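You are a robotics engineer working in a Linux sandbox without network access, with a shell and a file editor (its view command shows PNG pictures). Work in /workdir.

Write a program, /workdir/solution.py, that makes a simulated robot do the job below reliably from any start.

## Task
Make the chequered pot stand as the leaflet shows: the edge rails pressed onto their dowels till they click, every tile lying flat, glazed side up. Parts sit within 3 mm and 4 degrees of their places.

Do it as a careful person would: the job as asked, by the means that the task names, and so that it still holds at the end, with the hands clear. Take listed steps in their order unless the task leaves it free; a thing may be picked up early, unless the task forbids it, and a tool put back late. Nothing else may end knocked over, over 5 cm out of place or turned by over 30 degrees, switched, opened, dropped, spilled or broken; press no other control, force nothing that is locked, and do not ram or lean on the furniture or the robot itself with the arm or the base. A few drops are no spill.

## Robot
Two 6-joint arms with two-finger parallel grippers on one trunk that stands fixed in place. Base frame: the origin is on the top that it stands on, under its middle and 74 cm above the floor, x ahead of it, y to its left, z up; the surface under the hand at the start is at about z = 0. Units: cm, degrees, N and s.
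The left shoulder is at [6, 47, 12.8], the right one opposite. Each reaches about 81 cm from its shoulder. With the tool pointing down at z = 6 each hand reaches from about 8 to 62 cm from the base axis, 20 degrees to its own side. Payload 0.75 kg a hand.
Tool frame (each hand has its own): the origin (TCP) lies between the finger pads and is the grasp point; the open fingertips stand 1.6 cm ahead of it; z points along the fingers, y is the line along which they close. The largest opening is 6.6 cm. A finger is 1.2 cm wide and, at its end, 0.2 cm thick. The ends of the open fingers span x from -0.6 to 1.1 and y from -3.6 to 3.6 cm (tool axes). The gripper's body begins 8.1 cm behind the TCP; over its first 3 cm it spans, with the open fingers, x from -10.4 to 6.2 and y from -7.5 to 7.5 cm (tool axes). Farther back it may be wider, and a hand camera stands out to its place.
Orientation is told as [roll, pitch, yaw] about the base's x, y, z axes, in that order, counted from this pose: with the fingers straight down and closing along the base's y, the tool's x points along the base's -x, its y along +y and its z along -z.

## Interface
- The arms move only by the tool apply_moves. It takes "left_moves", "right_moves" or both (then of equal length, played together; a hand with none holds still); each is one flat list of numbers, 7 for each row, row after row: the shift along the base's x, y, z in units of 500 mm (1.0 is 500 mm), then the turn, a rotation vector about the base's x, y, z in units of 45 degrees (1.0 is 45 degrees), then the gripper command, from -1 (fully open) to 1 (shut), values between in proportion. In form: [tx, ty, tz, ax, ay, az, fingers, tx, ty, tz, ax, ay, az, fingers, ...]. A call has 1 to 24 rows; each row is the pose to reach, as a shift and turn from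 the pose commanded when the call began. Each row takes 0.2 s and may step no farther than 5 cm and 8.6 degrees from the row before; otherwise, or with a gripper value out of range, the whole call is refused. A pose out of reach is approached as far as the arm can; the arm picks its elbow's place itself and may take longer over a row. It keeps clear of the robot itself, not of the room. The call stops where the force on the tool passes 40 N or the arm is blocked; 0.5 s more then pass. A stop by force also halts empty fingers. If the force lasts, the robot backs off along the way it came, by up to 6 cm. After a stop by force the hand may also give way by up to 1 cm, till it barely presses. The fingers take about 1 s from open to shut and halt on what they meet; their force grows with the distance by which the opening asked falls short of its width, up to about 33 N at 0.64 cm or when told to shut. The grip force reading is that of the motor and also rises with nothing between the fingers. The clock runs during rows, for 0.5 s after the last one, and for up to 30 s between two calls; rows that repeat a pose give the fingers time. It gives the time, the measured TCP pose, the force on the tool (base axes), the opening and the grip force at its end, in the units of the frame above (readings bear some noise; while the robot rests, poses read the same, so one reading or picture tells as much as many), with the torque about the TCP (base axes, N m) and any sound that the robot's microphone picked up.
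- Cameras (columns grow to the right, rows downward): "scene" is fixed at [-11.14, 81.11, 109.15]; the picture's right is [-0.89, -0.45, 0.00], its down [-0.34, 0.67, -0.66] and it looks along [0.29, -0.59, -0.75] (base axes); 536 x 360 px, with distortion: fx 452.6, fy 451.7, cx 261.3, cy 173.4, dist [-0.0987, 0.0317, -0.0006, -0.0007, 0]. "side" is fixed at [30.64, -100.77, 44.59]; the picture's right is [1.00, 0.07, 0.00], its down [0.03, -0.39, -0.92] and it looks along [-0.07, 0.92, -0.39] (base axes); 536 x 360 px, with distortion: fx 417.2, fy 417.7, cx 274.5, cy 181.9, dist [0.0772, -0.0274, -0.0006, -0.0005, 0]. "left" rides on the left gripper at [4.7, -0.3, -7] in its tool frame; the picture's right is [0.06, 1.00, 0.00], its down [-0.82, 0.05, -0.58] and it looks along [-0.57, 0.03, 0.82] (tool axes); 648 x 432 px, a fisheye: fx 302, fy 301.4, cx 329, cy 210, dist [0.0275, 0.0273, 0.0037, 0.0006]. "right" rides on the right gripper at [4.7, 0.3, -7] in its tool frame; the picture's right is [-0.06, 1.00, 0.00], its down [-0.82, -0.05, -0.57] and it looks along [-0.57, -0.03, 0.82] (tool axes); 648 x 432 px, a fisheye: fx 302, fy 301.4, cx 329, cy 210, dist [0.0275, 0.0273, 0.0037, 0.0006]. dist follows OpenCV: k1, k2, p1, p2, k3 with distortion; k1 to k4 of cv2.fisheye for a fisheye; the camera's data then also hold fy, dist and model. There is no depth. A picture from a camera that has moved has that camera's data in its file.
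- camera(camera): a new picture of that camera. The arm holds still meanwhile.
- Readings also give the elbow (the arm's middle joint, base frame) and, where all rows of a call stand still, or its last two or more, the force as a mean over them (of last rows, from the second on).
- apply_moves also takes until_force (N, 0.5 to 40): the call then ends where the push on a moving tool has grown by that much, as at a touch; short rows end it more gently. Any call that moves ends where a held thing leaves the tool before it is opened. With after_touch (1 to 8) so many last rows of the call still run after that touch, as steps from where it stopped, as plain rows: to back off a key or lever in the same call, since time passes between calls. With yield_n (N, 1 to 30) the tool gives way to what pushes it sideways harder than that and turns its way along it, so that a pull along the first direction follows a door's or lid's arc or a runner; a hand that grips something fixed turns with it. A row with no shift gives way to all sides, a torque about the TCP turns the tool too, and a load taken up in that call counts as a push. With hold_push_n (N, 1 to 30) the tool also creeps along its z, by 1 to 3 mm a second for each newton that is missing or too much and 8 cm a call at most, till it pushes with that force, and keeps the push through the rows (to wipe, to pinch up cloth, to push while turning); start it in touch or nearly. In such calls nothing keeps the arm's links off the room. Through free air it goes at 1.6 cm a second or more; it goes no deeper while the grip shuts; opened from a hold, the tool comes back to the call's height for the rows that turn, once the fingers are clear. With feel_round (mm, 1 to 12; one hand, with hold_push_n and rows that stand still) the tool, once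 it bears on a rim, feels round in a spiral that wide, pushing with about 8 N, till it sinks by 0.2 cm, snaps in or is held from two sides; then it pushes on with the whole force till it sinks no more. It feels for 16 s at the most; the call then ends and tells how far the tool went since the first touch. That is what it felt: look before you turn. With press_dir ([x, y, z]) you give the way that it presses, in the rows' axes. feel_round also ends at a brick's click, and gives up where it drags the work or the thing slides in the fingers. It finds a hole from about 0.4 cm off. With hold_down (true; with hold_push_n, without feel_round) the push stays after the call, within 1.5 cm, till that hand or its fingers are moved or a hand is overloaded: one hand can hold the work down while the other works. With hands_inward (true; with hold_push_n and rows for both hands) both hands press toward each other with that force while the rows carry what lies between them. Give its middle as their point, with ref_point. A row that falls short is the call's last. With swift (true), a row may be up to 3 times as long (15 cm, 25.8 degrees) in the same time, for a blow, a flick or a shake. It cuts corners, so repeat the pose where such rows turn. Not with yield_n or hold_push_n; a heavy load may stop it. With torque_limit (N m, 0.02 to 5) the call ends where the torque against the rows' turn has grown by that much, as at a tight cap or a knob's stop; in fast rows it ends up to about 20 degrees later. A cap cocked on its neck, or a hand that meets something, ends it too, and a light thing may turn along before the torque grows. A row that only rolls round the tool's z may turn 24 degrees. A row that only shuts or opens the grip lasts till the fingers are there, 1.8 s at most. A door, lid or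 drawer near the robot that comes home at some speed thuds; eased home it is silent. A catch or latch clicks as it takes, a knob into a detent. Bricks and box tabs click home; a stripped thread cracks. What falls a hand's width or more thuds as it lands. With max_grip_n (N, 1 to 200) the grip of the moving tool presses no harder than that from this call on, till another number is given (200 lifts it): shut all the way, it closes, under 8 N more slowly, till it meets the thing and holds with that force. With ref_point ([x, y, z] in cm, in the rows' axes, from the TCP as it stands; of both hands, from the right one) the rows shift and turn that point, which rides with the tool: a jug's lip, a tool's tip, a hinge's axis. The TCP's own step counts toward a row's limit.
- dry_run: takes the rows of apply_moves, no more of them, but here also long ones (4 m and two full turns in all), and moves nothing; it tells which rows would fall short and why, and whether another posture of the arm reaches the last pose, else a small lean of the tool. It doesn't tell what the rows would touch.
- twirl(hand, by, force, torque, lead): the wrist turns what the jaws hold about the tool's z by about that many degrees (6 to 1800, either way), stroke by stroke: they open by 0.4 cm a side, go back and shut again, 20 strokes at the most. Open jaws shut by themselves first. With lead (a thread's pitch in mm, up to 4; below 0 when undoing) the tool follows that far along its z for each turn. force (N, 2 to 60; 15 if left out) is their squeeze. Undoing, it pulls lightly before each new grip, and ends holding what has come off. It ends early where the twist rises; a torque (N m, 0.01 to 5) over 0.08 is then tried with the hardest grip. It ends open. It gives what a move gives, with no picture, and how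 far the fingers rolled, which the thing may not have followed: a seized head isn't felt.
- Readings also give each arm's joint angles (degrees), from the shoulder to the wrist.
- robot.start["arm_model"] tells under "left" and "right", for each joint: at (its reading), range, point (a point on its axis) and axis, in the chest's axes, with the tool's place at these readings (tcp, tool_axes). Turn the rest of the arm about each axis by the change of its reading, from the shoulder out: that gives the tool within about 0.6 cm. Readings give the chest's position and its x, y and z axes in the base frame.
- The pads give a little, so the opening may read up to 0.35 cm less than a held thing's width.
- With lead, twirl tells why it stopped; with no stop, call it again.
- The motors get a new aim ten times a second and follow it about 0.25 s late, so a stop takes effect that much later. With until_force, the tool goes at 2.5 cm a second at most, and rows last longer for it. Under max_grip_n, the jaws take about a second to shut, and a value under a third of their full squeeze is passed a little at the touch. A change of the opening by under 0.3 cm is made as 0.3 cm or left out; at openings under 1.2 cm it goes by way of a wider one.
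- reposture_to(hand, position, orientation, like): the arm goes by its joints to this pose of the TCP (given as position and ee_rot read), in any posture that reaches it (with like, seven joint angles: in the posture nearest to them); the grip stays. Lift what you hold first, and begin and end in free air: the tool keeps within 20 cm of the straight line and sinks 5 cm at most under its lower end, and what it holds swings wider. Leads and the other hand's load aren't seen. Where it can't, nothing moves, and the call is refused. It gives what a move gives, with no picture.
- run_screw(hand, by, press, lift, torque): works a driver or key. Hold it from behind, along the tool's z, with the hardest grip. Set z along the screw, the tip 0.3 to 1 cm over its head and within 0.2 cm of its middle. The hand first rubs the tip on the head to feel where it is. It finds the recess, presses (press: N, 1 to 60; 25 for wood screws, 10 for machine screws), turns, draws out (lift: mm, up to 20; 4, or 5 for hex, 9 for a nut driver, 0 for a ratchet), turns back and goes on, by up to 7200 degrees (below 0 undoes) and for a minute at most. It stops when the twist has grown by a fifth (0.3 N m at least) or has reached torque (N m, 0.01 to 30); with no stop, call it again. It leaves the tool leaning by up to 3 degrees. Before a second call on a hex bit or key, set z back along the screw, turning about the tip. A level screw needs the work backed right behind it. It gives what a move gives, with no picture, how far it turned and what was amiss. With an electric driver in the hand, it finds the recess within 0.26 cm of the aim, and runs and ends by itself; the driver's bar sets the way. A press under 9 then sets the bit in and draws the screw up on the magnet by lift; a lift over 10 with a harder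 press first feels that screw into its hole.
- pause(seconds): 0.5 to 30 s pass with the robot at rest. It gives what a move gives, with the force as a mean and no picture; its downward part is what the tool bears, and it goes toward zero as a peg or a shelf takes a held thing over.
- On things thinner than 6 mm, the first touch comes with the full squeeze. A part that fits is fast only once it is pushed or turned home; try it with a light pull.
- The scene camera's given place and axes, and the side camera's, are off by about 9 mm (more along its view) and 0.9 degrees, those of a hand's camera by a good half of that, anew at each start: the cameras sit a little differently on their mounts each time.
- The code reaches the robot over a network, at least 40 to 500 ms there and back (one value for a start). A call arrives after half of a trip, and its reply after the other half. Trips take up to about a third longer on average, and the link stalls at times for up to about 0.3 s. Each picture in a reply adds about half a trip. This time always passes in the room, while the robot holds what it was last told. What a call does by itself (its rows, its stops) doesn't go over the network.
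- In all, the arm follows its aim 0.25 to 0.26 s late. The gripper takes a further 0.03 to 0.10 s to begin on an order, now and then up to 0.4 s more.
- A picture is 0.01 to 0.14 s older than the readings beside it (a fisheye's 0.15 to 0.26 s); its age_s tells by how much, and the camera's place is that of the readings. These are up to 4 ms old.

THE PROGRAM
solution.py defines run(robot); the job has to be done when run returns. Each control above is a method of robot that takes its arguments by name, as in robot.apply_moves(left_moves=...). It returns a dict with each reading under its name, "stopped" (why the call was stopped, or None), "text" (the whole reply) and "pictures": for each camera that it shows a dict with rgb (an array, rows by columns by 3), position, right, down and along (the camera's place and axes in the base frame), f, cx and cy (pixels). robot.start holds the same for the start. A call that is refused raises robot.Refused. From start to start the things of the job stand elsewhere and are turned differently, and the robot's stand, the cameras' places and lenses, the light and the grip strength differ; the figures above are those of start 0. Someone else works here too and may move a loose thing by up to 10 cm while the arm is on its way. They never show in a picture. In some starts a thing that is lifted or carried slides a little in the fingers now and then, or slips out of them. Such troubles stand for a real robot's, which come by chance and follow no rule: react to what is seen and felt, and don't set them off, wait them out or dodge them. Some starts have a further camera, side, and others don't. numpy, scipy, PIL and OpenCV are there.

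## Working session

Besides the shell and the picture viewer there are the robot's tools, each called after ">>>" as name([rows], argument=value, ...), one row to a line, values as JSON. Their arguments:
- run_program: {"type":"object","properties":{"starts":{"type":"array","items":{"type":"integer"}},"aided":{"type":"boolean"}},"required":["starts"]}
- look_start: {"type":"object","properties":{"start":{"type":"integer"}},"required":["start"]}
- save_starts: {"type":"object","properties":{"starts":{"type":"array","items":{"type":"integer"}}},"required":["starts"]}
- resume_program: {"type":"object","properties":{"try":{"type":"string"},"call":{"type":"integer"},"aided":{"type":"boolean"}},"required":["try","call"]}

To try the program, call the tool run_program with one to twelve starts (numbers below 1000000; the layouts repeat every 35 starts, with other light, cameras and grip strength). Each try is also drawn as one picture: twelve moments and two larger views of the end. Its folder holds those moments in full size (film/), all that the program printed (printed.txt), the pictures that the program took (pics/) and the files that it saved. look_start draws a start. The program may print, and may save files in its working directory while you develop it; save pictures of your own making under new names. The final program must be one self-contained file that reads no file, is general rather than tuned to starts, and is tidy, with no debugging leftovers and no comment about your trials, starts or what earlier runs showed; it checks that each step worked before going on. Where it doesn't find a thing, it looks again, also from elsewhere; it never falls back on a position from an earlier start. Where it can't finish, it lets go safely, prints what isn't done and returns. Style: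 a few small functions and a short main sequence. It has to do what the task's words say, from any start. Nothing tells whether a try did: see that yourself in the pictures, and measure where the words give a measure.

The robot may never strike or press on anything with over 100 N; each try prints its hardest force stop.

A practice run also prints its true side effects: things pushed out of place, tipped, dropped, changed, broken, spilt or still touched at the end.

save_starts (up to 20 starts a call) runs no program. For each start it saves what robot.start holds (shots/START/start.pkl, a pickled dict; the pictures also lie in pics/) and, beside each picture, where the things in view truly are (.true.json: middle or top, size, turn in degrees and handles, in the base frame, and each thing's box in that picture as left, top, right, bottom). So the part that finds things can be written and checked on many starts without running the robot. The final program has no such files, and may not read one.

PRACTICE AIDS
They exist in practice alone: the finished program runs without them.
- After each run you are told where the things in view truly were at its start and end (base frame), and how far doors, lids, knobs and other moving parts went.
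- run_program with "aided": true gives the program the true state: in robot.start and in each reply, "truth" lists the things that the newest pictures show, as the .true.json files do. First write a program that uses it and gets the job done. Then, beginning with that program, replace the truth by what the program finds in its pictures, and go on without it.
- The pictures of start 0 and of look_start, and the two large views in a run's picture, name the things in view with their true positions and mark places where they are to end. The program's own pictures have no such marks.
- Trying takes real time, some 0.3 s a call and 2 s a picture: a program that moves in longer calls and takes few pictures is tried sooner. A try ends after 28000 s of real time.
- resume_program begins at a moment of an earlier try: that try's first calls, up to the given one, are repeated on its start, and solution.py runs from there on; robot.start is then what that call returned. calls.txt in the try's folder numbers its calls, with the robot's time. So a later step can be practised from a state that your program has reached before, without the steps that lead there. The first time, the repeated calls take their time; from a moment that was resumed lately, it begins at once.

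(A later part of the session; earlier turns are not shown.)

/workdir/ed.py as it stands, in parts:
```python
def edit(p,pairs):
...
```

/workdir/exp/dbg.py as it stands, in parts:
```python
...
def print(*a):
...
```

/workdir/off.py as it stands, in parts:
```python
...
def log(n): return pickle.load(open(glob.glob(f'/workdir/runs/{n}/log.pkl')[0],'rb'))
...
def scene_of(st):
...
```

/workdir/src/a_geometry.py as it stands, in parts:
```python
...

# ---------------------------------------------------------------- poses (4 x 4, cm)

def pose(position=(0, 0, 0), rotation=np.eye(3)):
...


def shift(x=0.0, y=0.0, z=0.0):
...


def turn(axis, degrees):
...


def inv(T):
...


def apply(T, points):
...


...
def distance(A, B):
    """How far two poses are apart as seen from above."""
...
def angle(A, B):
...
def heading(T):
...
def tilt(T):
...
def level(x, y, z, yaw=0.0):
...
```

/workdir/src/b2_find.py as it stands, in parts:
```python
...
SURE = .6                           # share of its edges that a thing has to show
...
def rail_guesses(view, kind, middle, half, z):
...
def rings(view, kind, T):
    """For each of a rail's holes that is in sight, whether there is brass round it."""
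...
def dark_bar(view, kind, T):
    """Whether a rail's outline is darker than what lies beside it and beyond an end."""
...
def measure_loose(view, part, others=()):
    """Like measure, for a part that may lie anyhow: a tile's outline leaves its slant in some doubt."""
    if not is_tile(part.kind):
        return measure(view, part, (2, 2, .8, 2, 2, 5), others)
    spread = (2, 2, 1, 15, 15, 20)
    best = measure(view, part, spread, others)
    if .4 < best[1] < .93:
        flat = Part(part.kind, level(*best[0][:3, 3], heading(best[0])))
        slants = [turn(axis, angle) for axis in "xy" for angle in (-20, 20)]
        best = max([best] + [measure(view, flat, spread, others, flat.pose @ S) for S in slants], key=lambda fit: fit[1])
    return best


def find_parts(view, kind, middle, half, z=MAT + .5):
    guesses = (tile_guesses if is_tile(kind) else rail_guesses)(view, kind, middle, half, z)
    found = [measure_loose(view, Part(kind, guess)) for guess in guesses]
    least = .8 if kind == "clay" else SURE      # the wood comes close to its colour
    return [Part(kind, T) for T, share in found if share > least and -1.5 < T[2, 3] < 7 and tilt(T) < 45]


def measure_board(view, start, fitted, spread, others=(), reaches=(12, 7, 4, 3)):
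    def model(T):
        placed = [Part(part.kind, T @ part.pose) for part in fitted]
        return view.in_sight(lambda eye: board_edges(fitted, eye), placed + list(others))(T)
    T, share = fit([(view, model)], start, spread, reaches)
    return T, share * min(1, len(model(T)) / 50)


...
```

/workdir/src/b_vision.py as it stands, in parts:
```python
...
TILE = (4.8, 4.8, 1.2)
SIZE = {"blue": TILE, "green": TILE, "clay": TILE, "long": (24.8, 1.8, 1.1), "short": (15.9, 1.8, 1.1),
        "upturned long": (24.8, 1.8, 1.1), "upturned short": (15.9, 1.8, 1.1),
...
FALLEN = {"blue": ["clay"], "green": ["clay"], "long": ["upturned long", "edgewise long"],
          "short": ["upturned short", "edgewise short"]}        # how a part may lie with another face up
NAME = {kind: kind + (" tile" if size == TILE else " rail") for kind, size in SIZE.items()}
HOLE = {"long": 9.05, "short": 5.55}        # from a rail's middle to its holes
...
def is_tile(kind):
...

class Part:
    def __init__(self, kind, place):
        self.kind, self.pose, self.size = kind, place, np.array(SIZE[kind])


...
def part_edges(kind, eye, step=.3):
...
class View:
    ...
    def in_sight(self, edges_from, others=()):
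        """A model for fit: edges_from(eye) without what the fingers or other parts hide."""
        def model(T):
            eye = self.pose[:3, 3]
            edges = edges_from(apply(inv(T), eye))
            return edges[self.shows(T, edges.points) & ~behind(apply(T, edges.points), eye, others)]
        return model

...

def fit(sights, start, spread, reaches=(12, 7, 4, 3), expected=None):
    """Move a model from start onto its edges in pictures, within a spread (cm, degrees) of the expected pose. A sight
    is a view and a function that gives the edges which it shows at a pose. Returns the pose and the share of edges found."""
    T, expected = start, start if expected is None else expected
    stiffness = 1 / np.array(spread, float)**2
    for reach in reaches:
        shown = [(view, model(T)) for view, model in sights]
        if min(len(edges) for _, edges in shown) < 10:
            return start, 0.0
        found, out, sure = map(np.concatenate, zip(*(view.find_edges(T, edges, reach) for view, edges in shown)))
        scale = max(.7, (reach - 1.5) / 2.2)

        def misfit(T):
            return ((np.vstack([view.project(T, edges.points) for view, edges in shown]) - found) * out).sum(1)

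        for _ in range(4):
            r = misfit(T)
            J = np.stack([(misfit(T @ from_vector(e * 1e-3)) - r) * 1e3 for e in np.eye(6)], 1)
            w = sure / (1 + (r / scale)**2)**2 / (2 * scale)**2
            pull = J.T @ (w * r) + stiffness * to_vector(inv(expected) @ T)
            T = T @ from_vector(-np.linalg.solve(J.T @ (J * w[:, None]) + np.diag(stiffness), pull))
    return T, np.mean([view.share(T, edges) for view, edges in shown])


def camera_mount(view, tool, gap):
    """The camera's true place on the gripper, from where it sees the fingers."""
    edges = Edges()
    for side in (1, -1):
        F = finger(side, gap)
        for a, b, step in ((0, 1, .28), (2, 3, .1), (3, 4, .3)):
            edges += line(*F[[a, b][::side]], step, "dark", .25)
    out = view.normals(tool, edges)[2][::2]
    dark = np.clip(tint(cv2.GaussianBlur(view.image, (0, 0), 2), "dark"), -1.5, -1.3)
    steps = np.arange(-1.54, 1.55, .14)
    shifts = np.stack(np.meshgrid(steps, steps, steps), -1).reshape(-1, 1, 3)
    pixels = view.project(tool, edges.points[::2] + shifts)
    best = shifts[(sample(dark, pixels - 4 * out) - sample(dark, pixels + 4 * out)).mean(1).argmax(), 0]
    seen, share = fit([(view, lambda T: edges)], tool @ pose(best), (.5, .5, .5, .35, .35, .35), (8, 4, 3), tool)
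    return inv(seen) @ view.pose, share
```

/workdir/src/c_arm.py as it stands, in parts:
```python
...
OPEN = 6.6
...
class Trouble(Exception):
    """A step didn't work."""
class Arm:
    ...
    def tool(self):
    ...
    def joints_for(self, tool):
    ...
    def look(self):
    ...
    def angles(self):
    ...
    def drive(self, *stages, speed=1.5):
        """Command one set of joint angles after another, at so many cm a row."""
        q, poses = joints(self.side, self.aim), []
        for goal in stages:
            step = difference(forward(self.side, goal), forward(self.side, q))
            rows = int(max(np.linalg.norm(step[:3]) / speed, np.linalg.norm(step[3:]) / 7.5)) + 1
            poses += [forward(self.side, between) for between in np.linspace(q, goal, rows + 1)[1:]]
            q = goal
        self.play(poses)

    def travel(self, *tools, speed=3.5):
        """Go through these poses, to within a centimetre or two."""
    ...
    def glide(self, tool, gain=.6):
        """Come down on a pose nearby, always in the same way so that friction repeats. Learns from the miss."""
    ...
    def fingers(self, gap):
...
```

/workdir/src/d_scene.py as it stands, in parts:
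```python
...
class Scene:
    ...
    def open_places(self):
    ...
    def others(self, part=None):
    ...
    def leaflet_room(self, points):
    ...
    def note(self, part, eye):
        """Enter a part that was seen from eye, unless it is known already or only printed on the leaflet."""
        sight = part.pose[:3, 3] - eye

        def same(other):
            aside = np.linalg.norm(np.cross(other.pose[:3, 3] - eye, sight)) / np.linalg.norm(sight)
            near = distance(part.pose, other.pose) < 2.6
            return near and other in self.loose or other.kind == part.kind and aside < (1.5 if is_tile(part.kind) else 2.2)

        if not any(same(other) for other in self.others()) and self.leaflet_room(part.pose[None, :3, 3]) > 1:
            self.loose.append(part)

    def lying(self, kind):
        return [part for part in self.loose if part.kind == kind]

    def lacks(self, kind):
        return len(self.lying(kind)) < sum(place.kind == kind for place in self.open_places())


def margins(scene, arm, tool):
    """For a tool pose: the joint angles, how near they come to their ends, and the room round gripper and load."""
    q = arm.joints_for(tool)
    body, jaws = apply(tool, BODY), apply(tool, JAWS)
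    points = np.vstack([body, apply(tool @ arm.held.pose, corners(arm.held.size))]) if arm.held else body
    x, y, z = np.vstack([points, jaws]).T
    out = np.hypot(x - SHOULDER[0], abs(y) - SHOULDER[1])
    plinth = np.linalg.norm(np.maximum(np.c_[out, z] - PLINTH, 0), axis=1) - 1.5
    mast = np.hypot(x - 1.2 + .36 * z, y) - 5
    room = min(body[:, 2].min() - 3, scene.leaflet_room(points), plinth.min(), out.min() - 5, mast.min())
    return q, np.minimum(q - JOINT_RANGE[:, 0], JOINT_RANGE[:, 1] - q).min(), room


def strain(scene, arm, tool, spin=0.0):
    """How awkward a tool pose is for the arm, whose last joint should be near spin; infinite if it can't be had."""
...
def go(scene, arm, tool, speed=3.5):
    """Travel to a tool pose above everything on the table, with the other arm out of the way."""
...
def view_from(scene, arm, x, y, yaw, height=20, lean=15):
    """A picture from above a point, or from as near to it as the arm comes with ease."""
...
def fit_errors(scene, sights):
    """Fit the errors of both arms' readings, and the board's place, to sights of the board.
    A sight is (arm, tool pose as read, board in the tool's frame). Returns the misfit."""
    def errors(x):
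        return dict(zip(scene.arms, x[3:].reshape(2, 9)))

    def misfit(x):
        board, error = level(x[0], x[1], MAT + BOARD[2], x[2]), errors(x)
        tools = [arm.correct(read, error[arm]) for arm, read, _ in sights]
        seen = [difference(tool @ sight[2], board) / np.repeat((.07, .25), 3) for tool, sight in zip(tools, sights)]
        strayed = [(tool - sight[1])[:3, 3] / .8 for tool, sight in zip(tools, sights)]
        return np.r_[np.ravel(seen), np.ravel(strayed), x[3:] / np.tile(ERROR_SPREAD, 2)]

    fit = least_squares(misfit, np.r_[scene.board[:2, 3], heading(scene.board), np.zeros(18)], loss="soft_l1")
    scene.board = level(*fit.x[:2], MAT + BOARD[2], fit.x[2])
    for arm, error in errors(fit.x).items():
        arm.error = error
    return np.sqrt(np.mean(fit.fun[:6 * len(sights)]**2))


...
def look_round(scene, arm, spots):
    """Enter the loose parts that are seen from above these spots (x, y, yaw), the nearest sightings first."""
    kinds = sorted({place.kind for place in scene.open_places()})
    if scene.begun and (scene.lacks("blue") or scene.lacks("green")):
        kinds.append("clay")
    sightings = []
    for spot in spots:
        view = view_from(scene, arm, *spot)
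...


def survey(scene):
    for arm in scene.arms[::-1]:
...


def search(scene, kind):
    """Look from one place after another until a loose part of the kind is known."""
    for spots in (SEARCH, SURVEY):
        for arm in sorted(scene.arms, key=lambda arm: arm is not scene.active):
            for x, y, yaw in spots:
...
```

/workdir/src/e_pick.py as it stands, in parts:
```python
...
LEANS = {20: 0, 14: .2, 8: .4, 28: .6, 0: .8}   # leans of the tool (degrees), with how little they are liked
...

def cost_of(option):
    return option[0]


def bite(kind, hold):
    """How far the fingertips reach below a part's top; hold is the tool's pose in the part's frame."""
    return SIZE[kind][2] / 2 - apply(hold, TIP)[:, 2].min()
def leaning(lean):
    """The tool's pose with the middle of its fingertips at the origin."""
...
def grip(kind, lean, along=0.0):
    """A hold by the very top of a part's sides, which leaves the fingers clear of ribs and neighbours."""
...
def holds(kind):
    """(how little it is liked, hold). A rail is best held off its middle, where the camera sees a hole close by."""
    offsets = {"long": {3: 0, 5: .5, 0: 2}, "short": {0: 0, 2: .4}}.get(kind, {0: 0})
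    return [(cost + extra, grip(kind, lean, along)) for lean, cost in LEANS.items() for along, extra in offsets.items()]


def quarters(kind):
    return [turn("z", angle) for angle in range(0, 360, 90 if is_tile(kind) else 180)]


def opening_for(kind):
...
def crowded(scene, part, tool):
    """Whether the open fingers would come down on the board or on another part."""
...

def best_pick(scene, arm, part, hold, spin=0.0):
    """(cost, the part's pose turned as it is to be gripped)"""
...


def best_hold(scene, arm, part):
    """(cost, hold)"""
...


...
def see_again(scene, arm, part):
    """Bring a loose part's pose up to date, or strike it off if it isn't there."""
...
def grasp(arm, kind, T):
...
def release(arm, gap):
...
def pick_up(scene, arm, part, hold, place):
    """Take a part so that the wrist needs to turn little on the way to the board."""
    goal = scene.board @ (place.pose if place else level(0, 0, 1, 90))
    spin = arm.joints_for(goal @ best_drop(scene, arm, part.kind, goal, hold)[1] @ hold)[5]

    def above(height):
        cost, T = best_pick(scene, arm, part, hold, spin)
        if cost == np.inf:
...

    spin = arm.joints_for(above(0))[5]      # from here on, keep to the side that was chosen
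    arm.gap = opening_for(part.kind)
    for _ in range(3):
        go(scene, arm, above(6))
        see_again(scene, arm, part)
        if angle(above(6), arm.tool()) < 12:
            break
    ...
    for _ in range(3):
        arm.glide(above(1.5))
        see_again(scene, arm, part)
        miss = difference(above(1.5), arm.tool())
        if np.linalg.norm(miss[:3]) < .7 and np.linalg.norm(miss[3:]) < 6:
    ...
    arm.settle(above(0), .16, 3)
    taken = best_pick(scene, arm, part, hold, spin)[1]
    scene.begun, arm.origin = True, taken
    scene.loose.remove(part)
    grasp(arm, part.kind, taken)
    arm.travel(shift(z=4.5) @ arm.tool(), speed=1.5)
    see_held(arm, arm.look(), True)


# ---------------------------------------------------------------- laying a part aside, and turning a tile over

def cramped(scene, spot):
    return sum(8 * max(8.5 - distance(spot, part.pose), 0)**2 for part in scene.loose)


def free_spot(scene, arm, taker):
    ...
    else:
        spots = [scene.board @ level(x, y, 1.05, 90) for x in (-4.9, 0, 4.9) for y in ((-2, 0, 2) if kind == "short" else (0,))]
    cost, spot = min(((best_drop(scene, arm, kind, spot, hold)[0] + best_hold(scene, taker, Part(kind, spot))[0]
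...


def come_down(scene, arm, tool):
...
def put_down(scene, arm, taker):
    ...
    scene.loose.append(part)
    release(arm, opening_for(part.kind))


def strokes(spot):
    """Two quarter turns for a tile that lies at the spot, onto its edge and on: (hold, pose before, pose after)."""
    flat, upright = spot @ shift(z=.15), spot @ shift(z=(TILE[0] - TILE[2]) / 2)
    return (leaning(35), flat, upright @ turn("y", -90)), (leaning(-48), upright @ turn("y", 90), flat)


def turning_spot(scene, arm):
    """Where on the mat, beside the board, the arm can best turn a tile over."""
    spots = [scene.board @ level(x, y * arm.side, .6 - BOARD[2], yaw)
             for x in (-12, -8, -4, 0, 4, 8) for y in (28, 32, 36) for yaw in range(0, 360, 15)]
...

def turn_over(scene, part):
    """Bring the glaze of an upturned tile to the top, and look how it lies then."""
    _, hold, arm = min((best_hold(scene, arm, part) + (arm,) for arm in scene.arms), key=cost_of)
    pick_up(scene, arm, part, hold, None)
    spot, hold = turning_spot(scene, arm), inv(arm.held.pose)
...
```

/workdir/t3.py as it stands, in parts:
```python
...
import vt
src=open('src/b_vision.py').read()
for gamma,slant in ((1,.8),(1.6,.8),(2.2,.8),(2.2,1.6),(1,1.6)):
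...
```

```bash
cd /workdir && sed -i 's/^def fit(sights/def fit_edges(sights/; s/ fit(\[(view/ fit_edges([(view/' src/b_vision.py src/b2_find.py && python3 - <<'E'
from ed import edit
edit('b_vision.py',[('''"clay": TILE, "long"''','''"clay": TILE, "long"'''),
('''    """Move a model from start onto its edges in pictures, within a spread (cm, degrees) of the expected pose. A sight
    is a view and a function that gives the edges which it shows at a pose. Returns the pose and the share of edges found."""''',
'''    """Move a model from start onto its edges in pictures, within a spread (cm, degrees) of the expected pose.
    A sight is a view and a function that gives the edges it shows at a pose. Returns the pose and the share found."""'''),
('A model for fit:','A model for fit_edges:'),
('''class Part:''','''def is_fallen_rail(kind):
    return not is_tile(kind) and kind not in HOLE


class Part:''')])
edit('b2_find.py',[(('''    least = .8 if kind == "clay"''','def measure_board'),'''    least = .8 if kind == "clay" else SURE      # the wood comes close to its colour
    return [Part(kind, T) for T, share in found if share > least and -1.5 < T[2, 3] < 7 and tilt(T) < 45
            and (not is_fallen_rail(kind) or dark_bar(view, kind, T))]


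'''),
('(2, 2, .8, 2, 2, 5), others)','(2, 2, .8, 2, 4, 5), others)'),
])
edit('c_arm.py',[('''rows = int(max(np.linalg.norm(step[:3]) / speed, np.linalg.norm(step[3:]) / 7.5)) + 1''',
'''rows = int(max(np.linalg.norm(step[:3]) / speed, np.linalg.norm(step[3:]) / 7.5, abs(goal - q).max() / 7.5)) + 1''')])
edit('d_scene.py',[(('        sight = part.pose[:3, 3] - eye','def margins'),'''        sight = part.pose[:3, 3] - eye

        def same(other):
            if is_tile(other.kind) != is_tile(part.kind):
                return False
            if is_fallen_rail(part.kind):
                ends = apply(inv(other.pose) @ part.pose, np.outer((-.3, .3), part.size * (1, 0, 0)))
                return (abs(ends[:, :2]) < (other.size[0] / 2 + 3, 2)).all()
            aside = np.linalg.norm(np.cross(other.pose[:3, 3] - eye, sight)) / np.linalg.norm(sight)
            near = distance(part.pose, other.pose) < 2.6
            return near and other in self.loose or other.kind == part.kind and aside < (1.5 if is_tile(part.kind) else 2.2)

        if not any(same(other) for other in self.others()) and self.leaflet_room(part.pose[None, :3, 3]) > 1:
            self.loose.append(part)

    def lying(self, *kinds):
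        return [part for part in self.loose if part.kind in kinds]

    def lacks(self, kind):
        return len(self.lying(kind)) < sum(place.kind == kind for place in self.open_places())


'''),
(('    kinds = sorted({place.kind','def survey'),'''    kinds = {place.kind for place in scene.open_places()}
    kinds |= {fallen for kind in kinds for fallen in FALLEN[kind] if scene.begun and scene.lacks(kind)}
    sightings = []
    for spot in spots:
        view = view_from(scene, arm, *spot)
        for kind in sorted(kinds):
            parts = find_parts(view, kind, view.pose[:2, 3], 32)
            if scene.begun:
                parts += find_parts(view, kind, scene.board[:2, 3], 13, scene.board[2, 3] + 1.3)
            sightings += [((kind not in FALLEN, np.linalg.norm((part.pose - view.pose)[:3, 3])), part, view.pose[:3, 3])
                          for part in parts if kind not in HOLE or sum(rings(view, kind, part.pose)) == 2]
    for _, part, eye in sorted(sightings, key=cost_of):
        scene.note(part, eye)


'''),
('''"""Enter the loose parts that are seen from above these spots (x, y, yaw), the nearest sightings first."""''',
 '''"""Enter the loose parts that are seen from above these spots (x, y, yaw), upright and near ones first."""'''),
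('''    fit = least_squares(''','''    fit = least_squares('''),
])
edit('e_pick.py',[('''def cost_of(option):
    return option[0]


''',''),
(('    offsets = {"long"','def quarters'),'''    offsets = {"long": {3: 0, 5: .5, 0: 2}, "short": {0: 0, 2: .4}}.get(kind.split()[-1], {0: 0})
    leans = [lean for lean in LEANS if lean < 10 or not kind.startswith("edgewise")]
    return [(LEANS[lean] + cost, grip(kind, lean, along)) for lean in leans for along, cost in offsets.items()]


'''),
(('def best_pick(','def best_hold'),'''def best_pick(scene, arm, part, hold, spin=0.0, before=None):
    """(cost, the part's pose turned as it is to be gripped); a turn that was chosen before isn't given up lightly."""
    options = [(strain(scene, arm, T @ hold, spin) + strain(scene, arm, shift(z=7) @ T @ hold, spin) / 4
                + 20 * crowded(scene, part, T @ hold) + 10 * (before is not None and angle(T, before) > 45), T)
               for T in (part.pose @ Q for Q in quarters(part.kind))]
    return min(options, key=cost_of)


'''),
(('''    def above(height):
        cost, T = best_pick''','''    arm.gap = opening_for(part.kind)'''),'''    taken = best_pick(scene, arm, part, hold, spin)[1]

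    def above(height):
        return shift(z=max(height - 1.5, 0)) @ taken @ shift(z=min(height, 1.5)) @ hold

    def aim():
        see_again(scene, arm, part)
        cost, T = best_pick(scene, arm, part, hold, spin, taken)
        if cost == np.inf:
            raise Trouble(f"the {NAME[part.kind]} lies awkwardly")
        return T

'''),
('''@ hold)[5]

    taken =''','''@ hold)[5]
    taken ='''),
('''        go(scene, arm, above(6))
        see_again(scene, arm, part)
''','''        go(scene, arm, above(6))
        taken = aim()
'''),
('''        arm.glide(above(1.5))
        see_again(scene, arm, part)
''','''        arm.glide(above(1.5))
        taken = aim()
'''),
('''    taken = best_pick(scene, arm, part, hold, spin)[1]
    scene.begun''','''    scene.begun'''),
('for x in (-4.9, 0, 4.9) for y','for x in (-3.8, 0, 3.8) for y'),
('# ---------------------------------------------------------------- laying a part aside, and turning a tile over','# ---------------------------------------------------------------- laying a part aside, and righting one that has fallen'),
('''    release(arm, opening_for(part.kind))
''','''    release(arm, opening_for(part.kind))
    return part


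def easiest_hold(scene, part):
    """(arm, hold)"""
    cost, hold, arm = min((best_hold(scene, arm, part) + (arm,) for arm in scene.arms), key=cost_of)
    if cost == np.inf:
        scene.loose.remove(part)
        raise Trouble(f"no arm reaches the {NAME[part.kind]}")
    return arm, hold
'''),
('''    _, hold, arm = min((best_hold(scene, arm, part) + (arm,) for arm in scene.arms), key=cost_of)
    pick_up''','''    arm, hold = easiest_hold(scene, part)
    pick_up'''),
('def turn_over(','def right_tile('),
])
open('/workdir/src/e_pick.py','a').write('''

def study(scene, part):
    """A fallen rail as three pictures from side by side show it; one leaves its height and roll in doubt."""
    arm, hold = easiest_hold(scene, part)
    T = best_pick(scene, arm, part, hold)[1]
    arm.gap = OPEN
    views = [view_from(scene, arm, *(T @ shift(-2, y))[:2, 3], heading(T) * arm.side, 15) for y in (-5, 0, 5)]
    scene.loose.remove(part)
    fits = [(0, None, None)]
    for kind, z in itertools.product(FALLEN[part.kind.split()[-1]], (1.7, 3, 4.3)):
        sights = [(view, view.in_sight(lambda eye: part_edges(kind, eye))) for view in views]
        for guess, slope in itertools.product(rail_guesses(views[1], kind, T[:2, 3], 4, z), (-6, 6)):
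            seen, share = fit_edges(sights, guess @ turn("y", slope), (2, 2, 2, 15, 15, 8), (14, 9, 6, 4, 3), guess)
            fits.append((share * dark_bar(views[1], kind, seen), kind, seen))
    share, kind, seen = max(fits, key=cost_of)
    if share < SURE:
        raise Trouble(f"the {NAME[part.kind]} isn't where it was")
    scene.loose.append(Part(kind, seen))
    return scene.loose[-1]


def tip_over(scene, arm):
    """Stand an edgewise rail on the ribs, leaning so far that it sinks onto a broad face as the fingers leave it."""
    tools = [scene.board @ level(0, 0, 1.6, yaw) @ turn("x", roll) @ inv(arm.held.pose)
             for yaw in (90, 270) for roll in (42, -42)]
    come_down(scene, arm, min(tools, key=lambda tool: strain(scene, arm, tool, arm.angles()[5])))
    arm.held = None
    arm.fingers(2.2)
    arm.travel(arm.tool() @ shift(z=-4), speed=1)


def swing(T, length):
    """Tool poses that take a rail by one end, lift it, spin it round and lay it down, pivoting between the fingers."""
    reach = length - 1.8
    arc = [T @ shift(length / 2 - 1 - reach * np.sin(a), 0, .35 + reach * np.cos(a)) @ turn("z", 180) @ leaning(lean)
           for a, lean in zip(np.radians(np.linspace(20, 90, 7)), np.linspace(55, 40, 7))]
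    take = T @ shift(length / 2 - reach) @ leaning(-55)
    return [take, shift(z=reach + 2) @ take, shift(z=2.5) @ arc[0]] + arc


def swing_over(scene, part):
    """Turn an upturned rail that lies on the ribs."""
    options = [(sum(strain(scene, arm, tool) for tool in swing(T, part.size[0])), arm, T)
               for arm in scene.arms for T in (part.pose @ Q for Q in quarters(part.kind))]
    _, arm, T = min(options, key=cost_of)
    take, lifted, spun, *arc = swing(T, part.size[0])
    arm.gap = opening_for(part.kind)
    come_down(scene, arm, take)
    scene.loose.remove(part)
    grasp(arm, part.kind, T)
    arm.travel(lifted, speed=1.5)
    go(scene, arm, spun, 2.5)
    arm.travel(*arc[:-1], speed=1.2)
    arm.glide(shift(z=1) @ arc[-1], .9)
    arm.glide(arc[-1])
    release(arm, opening_for(part.kind))


def right_rail(scene, part):
    """Bring a fallen rail to the board and turn it there, and look how it lies then."""
    part = study(scene, part)
    arm, hold = easiest_hold(scene, part)
    pick_up(scene, arm, part, hold, None)
    if part.kind.startswith("edgewise"):
        tip_over(scene, arm)
    elif any(rings(arm.look(), part.kind.split()[-1], arm.tool() @ arm.held.pose)):
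        put_down(scene, arm, arm)
        scene.loose.pop()
    else:
        swing_over(scene, put_down(scene, arm, arm))
    look_round(scene, scene.active, [(*scene.board[:2, 3], 90)])
''')
edit('a_geometry.py',[('''# ---------------------------------------------------------------- poses''','''
def cost_of(option):
    return option[0]


# ---------------------------------------------------------------- poses''')])
edit('g_main.py',[('''    search(scene, kind)
    if is_tile(kind) and not scene.lying(kind) and scene.lying("clay"):
        return turn_over(scene, scene.lying("clay")[0])
''','''    if not scene.lying(*FALLEN[kind]):
        search(scene, kind)
    if scene.lying(*FALLEN[kind]):
        return (right_tile if is_tile(kind) else right_rail)(scene, scene.lying(*FALLEN[kind])[0])
''')])
E
sed -i "s/turn_over/right_tile/g" exp/dbg.py; head -14 src/a_geometry.py; ./mk.sh
python3 - <<'E'
from off import *
st=[e for e in log('026_start10') if e['tag']=='step'][0]['scene']
for yb in (-5,0,5,10):
  for kind in ('long','short'):
    sc=scene_of(st); sc.board=level(37,yb,2.8); sc.leaflet=shift(52.2,yb-2); out=[]
    for a in sc.arms: a.error=a.error*0; a.held=None
    for x in (-3.8,0,3.8):
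        p=Part('upturned '+kind,sc.board@level(x,0,1.05,90))
        o=[([strain(sc,a,t) for t in swing(T,p.size[0])],a,T) for a in sc.arms for T in (p.pose@Q for Q in quarters(p.kind))]
        c,a,T=min(o,key=lambda o:sum(o[0])); S=swing(T,p.size[0])
        print(yb,kind,x,a.name,np.round(c),np.round(a.joints_for(S[0])),np.round(a.joints_for(S[2])))
    for a in sc.arms:
        k='edgewise '+kind; h=holds(k)[0][1]; a.held=Part(k,inv(h))
        print('    tip',a.name,np.round([strain(sc,a,sc.board@level(0,0,1.6,yaw)@turn('x',r)@h) for yaw in (90,270) for r in (42,-42)],1))
E
```

```text
import itertools

import cv2
import numpy as np
from scipy.optimize import least_squares, linear_sum_assignment
from scipy.spatial.transform import Rotation


def cost_of(option):
    return option[0]


# ---------------------------------------------------------------- poses (4 x 4, cm)

1652 solution.py
-5 long -3.8 left [11.  1.  1.  1.  1.  2.  2.  2.  3.  5.] [  41.   20.  117.   92.   38. -125.] [ 54.  21.  65.  38.  51. 131.]
-5 long 0 left [9. 2. 1. 1. 2. 2. 2. 2. 2. 4.] [  38.   24.  110.   85.   41. -120.] [ 51.  27.  56.  39.  56. 130.]
-5 long 3.8 left [8. 2. 3. 2. 2. 2. 2. 2. 2. 4.] [  34.   29.  103.   79.   43. -115.] [ 47.  34.  43.  39.  62. 131.]
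    tip right [inf 1.2 5.3 3.8]
    tip left [inf inf inf inf]
-5 short -3.8 left [11.  2.  2.  3.  3.  3.  3.  3.  3.  5.] [  46.   25.  110.   91.   35. -120.] [ 53.  20.  83.  50.  40. 114.]
-5 short 0 left [9. 2. 2. 2. 2. 2. 2. 2. 2. 4.] [  42.   28.  103.   84.   37. -114.] [ 49.  25.  75.  50.  44. 114.]
-5 short 3.8 left [8. 2. 2. 2. 2. 2. 2. 2. 2. 3.] [  39.   32.   95.   78.   41. -109.] [ 46.  31.  66.  49.  49. 115.]
    tip right [inf 1.4 5.5 inf]
    tip left [inf inf 3.5 inf]
0 long -3.8 right [11.  2.  2.  2.  2.  2.  2.  2.  3.  5.] [  35.   16.  125.   90.   42. -130.] [ 50.  13.  78.  43.  51. 124.]
0 long 0 left [9. 2. 2. 2. 2. 2. 2. 2. 2. 4.] [  31.   21.  117.   84.   45. -125.] [ 46.  18.  70.  44.  55. 123.]
0 long 3.8 right [8. 2. 2. 2. 2. 2. 2. 2. 2. 4.] [  29.   25.  109.   79.   47. -121.] [ 43.  24.  60.  44.  60. 123.]
    tip right [inf 1.3 5.8 inf]
    tip left [inf 5.8 1.3 inf]
0 short -3.8 left [11.  3.  3.  3.  3.  3.  3.  3.  3.  5.] [  41.   20.  118.   92.   38. -126.] [ 49.  13.  93.  55.  41. 106.]
0 short 0 left [9. 3. 2. 3. 3. 3. 2. 2. 2. 4.] [  37.   24.  111.   85.   41. -121.] [ 45.  18.  86.  55.  45. 106.]
0 short 3.8 right [8. 3. 2. 3. 2. 2. 2. 2. 2. 4.] [  34.   28.  103.   79.   44. -116.] [ 42.  23.  78.  53.  49. 106.]
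    tip right [inf 1.2 inf inf]
    tip left [inf inf 1.2 inf]
5 long -3.8 right [11.  1.  1.  1.  1.  2.  2.  2.  3.  5.] [  41.   20.  117.   92.   38. -125.] [ 54.  21.  65.  38.  51. 131.]
5 long 0 right [9. 2. 1. 1. 2. 2. 2. 2. 2. 4.] [  38.   24.  110.   85.   41. -120.] [ 51.  27.  56.  39.  56. 130.]
5 long 3.8 right [8. 2. 3. 2. 2. 2. 2. 2. 2. 4.] [  34.   29.  103.   79.   43. -115.] [ 47.  34.  43.  39.  62. 131.]
    tip right [inf inf inf inf]
    tip left [3.8 5.3 1.2 inf]
5 short -3.8 right [11.  2.  2.  3.  3.  3.  3.  3.  3.  5.] [  46.   25.  110.   91.   35. -120.] [ 53.  20.  83.  50.  40. 114.]
5 short 0 right [9. 2. 2. 2. 2. 2. 2. 2. 2. 4.] [  42.   28.  103.   84.   37. -114.] [ 49.  25.  75.  50.  44. 114.]
5 short 3.8 right [8. 2. 2. 2. 2. 2. 2. 2. 2. 3.] [  39.   32.   95.   78.   41. -109.] [ 46.  31.  66.  49.  49. 115.]
    tip right [inf 3.5 inf inf]
    tip left [inf 5.5 1.4 inf]
10 long -3.8 right [11.  1.  2.  1.  1.  1.  2.  2.  2.  5.] [  47.   25.  109.   90.   34. -119.] [ 57.  32.  47.  33.  55. 140.]
10 long 0 left [8. 2. 2. 2. 2. 2. 2. 2. 2. 4.] [  16.   15.  127.   77.   54. -133.] [ 36.   5.  89.  51.  59. 110.]
10 long 3.8 left [7. 2. 2. 2. 2. 2. 2. 2. 2. 4.] [  14.   20.  118.   74.   56. -129.] [ 33.  11.  81.  51.  63. 109.]
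    tip right [inf inf inf inf]
    tip left [1.  5.7 1.5 inf]
10 short -3.8 right [11.  2.  2.  2.  2.  2.  2.  2.  3.  4.] [  51.   30.  100.   87.   31. -111.] [ 57.  29.  69.  44.  41. 123.]
10 short 0 right [9. 2. 2. 2. 2. 2. 2. 2. 2. 3.] [  47.   33.   93.   80.   34. -106.] [ 53.  34.  61.  43.  46. 123.]
10 short 3.8 right [7. 2. 2. 2. 2. 2. 2. 2. 1. 3.] [  44.   38.   85.   74.   38. -101.] [ 50.  40.  49.  42.  52. 125.]
    tip right [inf inf inf inf]
    tip left [1.9 5.4 1.6 inf]
```

```bash
cd /workdir && wc -l src/*.py solution.py && cat mk.sh && cat src/a_geometry.py
```

```text
   108 src/a_geometry.py
   148 src/b2_find.py
   288 src/b_vision.py
   159 src/c_arm.py
   284 src/d_scene.py
   331 src/e_pick.py
   208 src/f_fit.py
   126 src/g_main.py
  1652 solution.py
  3304 total
#!/bin/bash
# mk.sh [extra files]: build solution.py
cd /workdir; cat src/{a_geometry,b_vision,b2_find,c_arm,d_scene,e_pick,f_fit,g_main}.py "$@" > solution.py; python3 -m py_compile solution.py && wc -l solution.py
import itertools

import cv2
import numpy as np
from scipy.optimize import least_squares, linear_sum_assignment
from scipy.spatial.transform import Rotation


def cost_of(option):
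    return option[0]


# ---------------------------------------------------------------- poses (4 x 4, cm)


def pose(position=(0, 0, 0), rotation=np.eye(3)):
    T = np.eye(4)
    T[:3, :3], T[:3, 3] = rotation, position
    return T


def shift(x=0.0, y=0.0, z=0.0):
    return pose((x, y, z))


def turn(axis, degrees):
    c, s = np.cos(np.radians(degrees)), np.sin(np.radians(degrees))
    i, j = {"x": (1, 2), "y": (2, 0), "z": (0, 1)}[axis]
    T = np.eye(4)
    T[i, i], T[i, j], T[j, i], T[j, j] = c, -s, s, c
    return T


def inv(T):
    return pose(-T[:3, :3].T @ T[:3, 3], T[:3, :3].T)


def apply(T, points):
    return np.asarray(points) @ T[:3, :3].T + T[:3, 3]


def from_vector(x):
    """Pose from a shift (cm) and a rotation vector (degrees)."""
    return pose(x[:3], Rotation.from_rotvec(x[3:], degrees=True).as_matrix())


def to_vector(T):
    return np.r_[T[:3, 3], Rotation.from_matrix(T[:3, :3]).as_rotvec(degrees=True)]


def difference(A, B):
    """Shift and turn from B to A, in the base's axes."""
    return to_vector(pose(A[:3, 3] - B[:3, 3], A[:3, :3] @ B[:3, :3].T))


def distance(A, B):
    """How far two poses are apart as seen from above."""
    return np.linalg.norm(A[:2, 3] - B[:2, 3])


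def angle(A, B):
    return np.linalg.norm(difference(A, B)[3:])


def heading(T):
    return np.degrees(np.arctan2(T[1, 0], T[0, 0]))


def tilt(T):
    return np.degrees(np.arccos(np.clip(T[2, 2], -1, 1)))


def level(x, y, z, yaw=0.0):
    return shift(x, y, z) @ turn("z", yaw)


def corners(size, centre=(0, 0, 0)):
    signs = [(x, y, z) for x in (-.5, .5) for y in (-.5, .5) for z in (-.5, .5)]
    return np.array(signs) * size + centre


# ---------------------------------------------------------------- arm kinematics

DOWN = turn("y", 180)
SHOULDER = np.array([6, 47, 12.8])
ELBOW_OFFSET, LINK, HAND = 6.0, 30.0, 20.0
JOINT_RANGE = np.array([(-175, 175), (-104, 70), (24, 178), (-175, 175), (14, 126), (-175, 175)])   # as it is used


def forward(side, q):
    """Tool pose for six joint angles; side is 1 for the left arm and -1 for the right."""
    return (pose(SHOULDER * (1, side, 1)) @ turn("z", -side * q[0]) @ turn("y", q[1])
            @ shift(ELBOW_OFFSET, 0, LINK) @ turn("y", q[2]) @ shift(z=LINK)
            @ turn("z", -side * q[3]) @ turn("y", q[4]) @ turn("z", -side * q[5]) @ shift(z=HAND))


def joints(side, T):
    """Joint angles, elbow up, for a tool pose; the arm is straight if that is out of reach."""
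    wrist = T[:3, 3] - HAND * T[:3, 2] - SHOULDER * (1, side, 1)
    upper, kink = np.hypot(ELBOW_OFFSET, LINK), np.arctan2(ELBOW_OFFSET, LINK)
    bend = np.arccos(np.clip((wrist @ wrist - upper**2 - LINK**2) / (2 * upper * LINK), -1, 1))
    slope = np.arctan2(np.hypot(*wrist[:2]), wrist[2])
    slope -= np.arctan2(LINK * np.sin(bend), upper + LINK * np.cos(bend))
    waist, shoulder, elbow = np.degrees([np.arctan2(wrist[1], wrist[0]), slope - kink, bend + kink])
    M = (turn("z", waist) @ turn("y", shoulder + elbow)).T @ T
    roll, pitch, spin = np.degrees([np.arctan2(M[1, 2], M[0, 2]), np.arccos(np.clip(M[2, 2], -1, 1)),
                                    np.arctan2(M[2, 1], -M[2, 0])])
    return np.array([-side * waist, shoulder, elbow, -side * roll, pitch, -side * spin])
```

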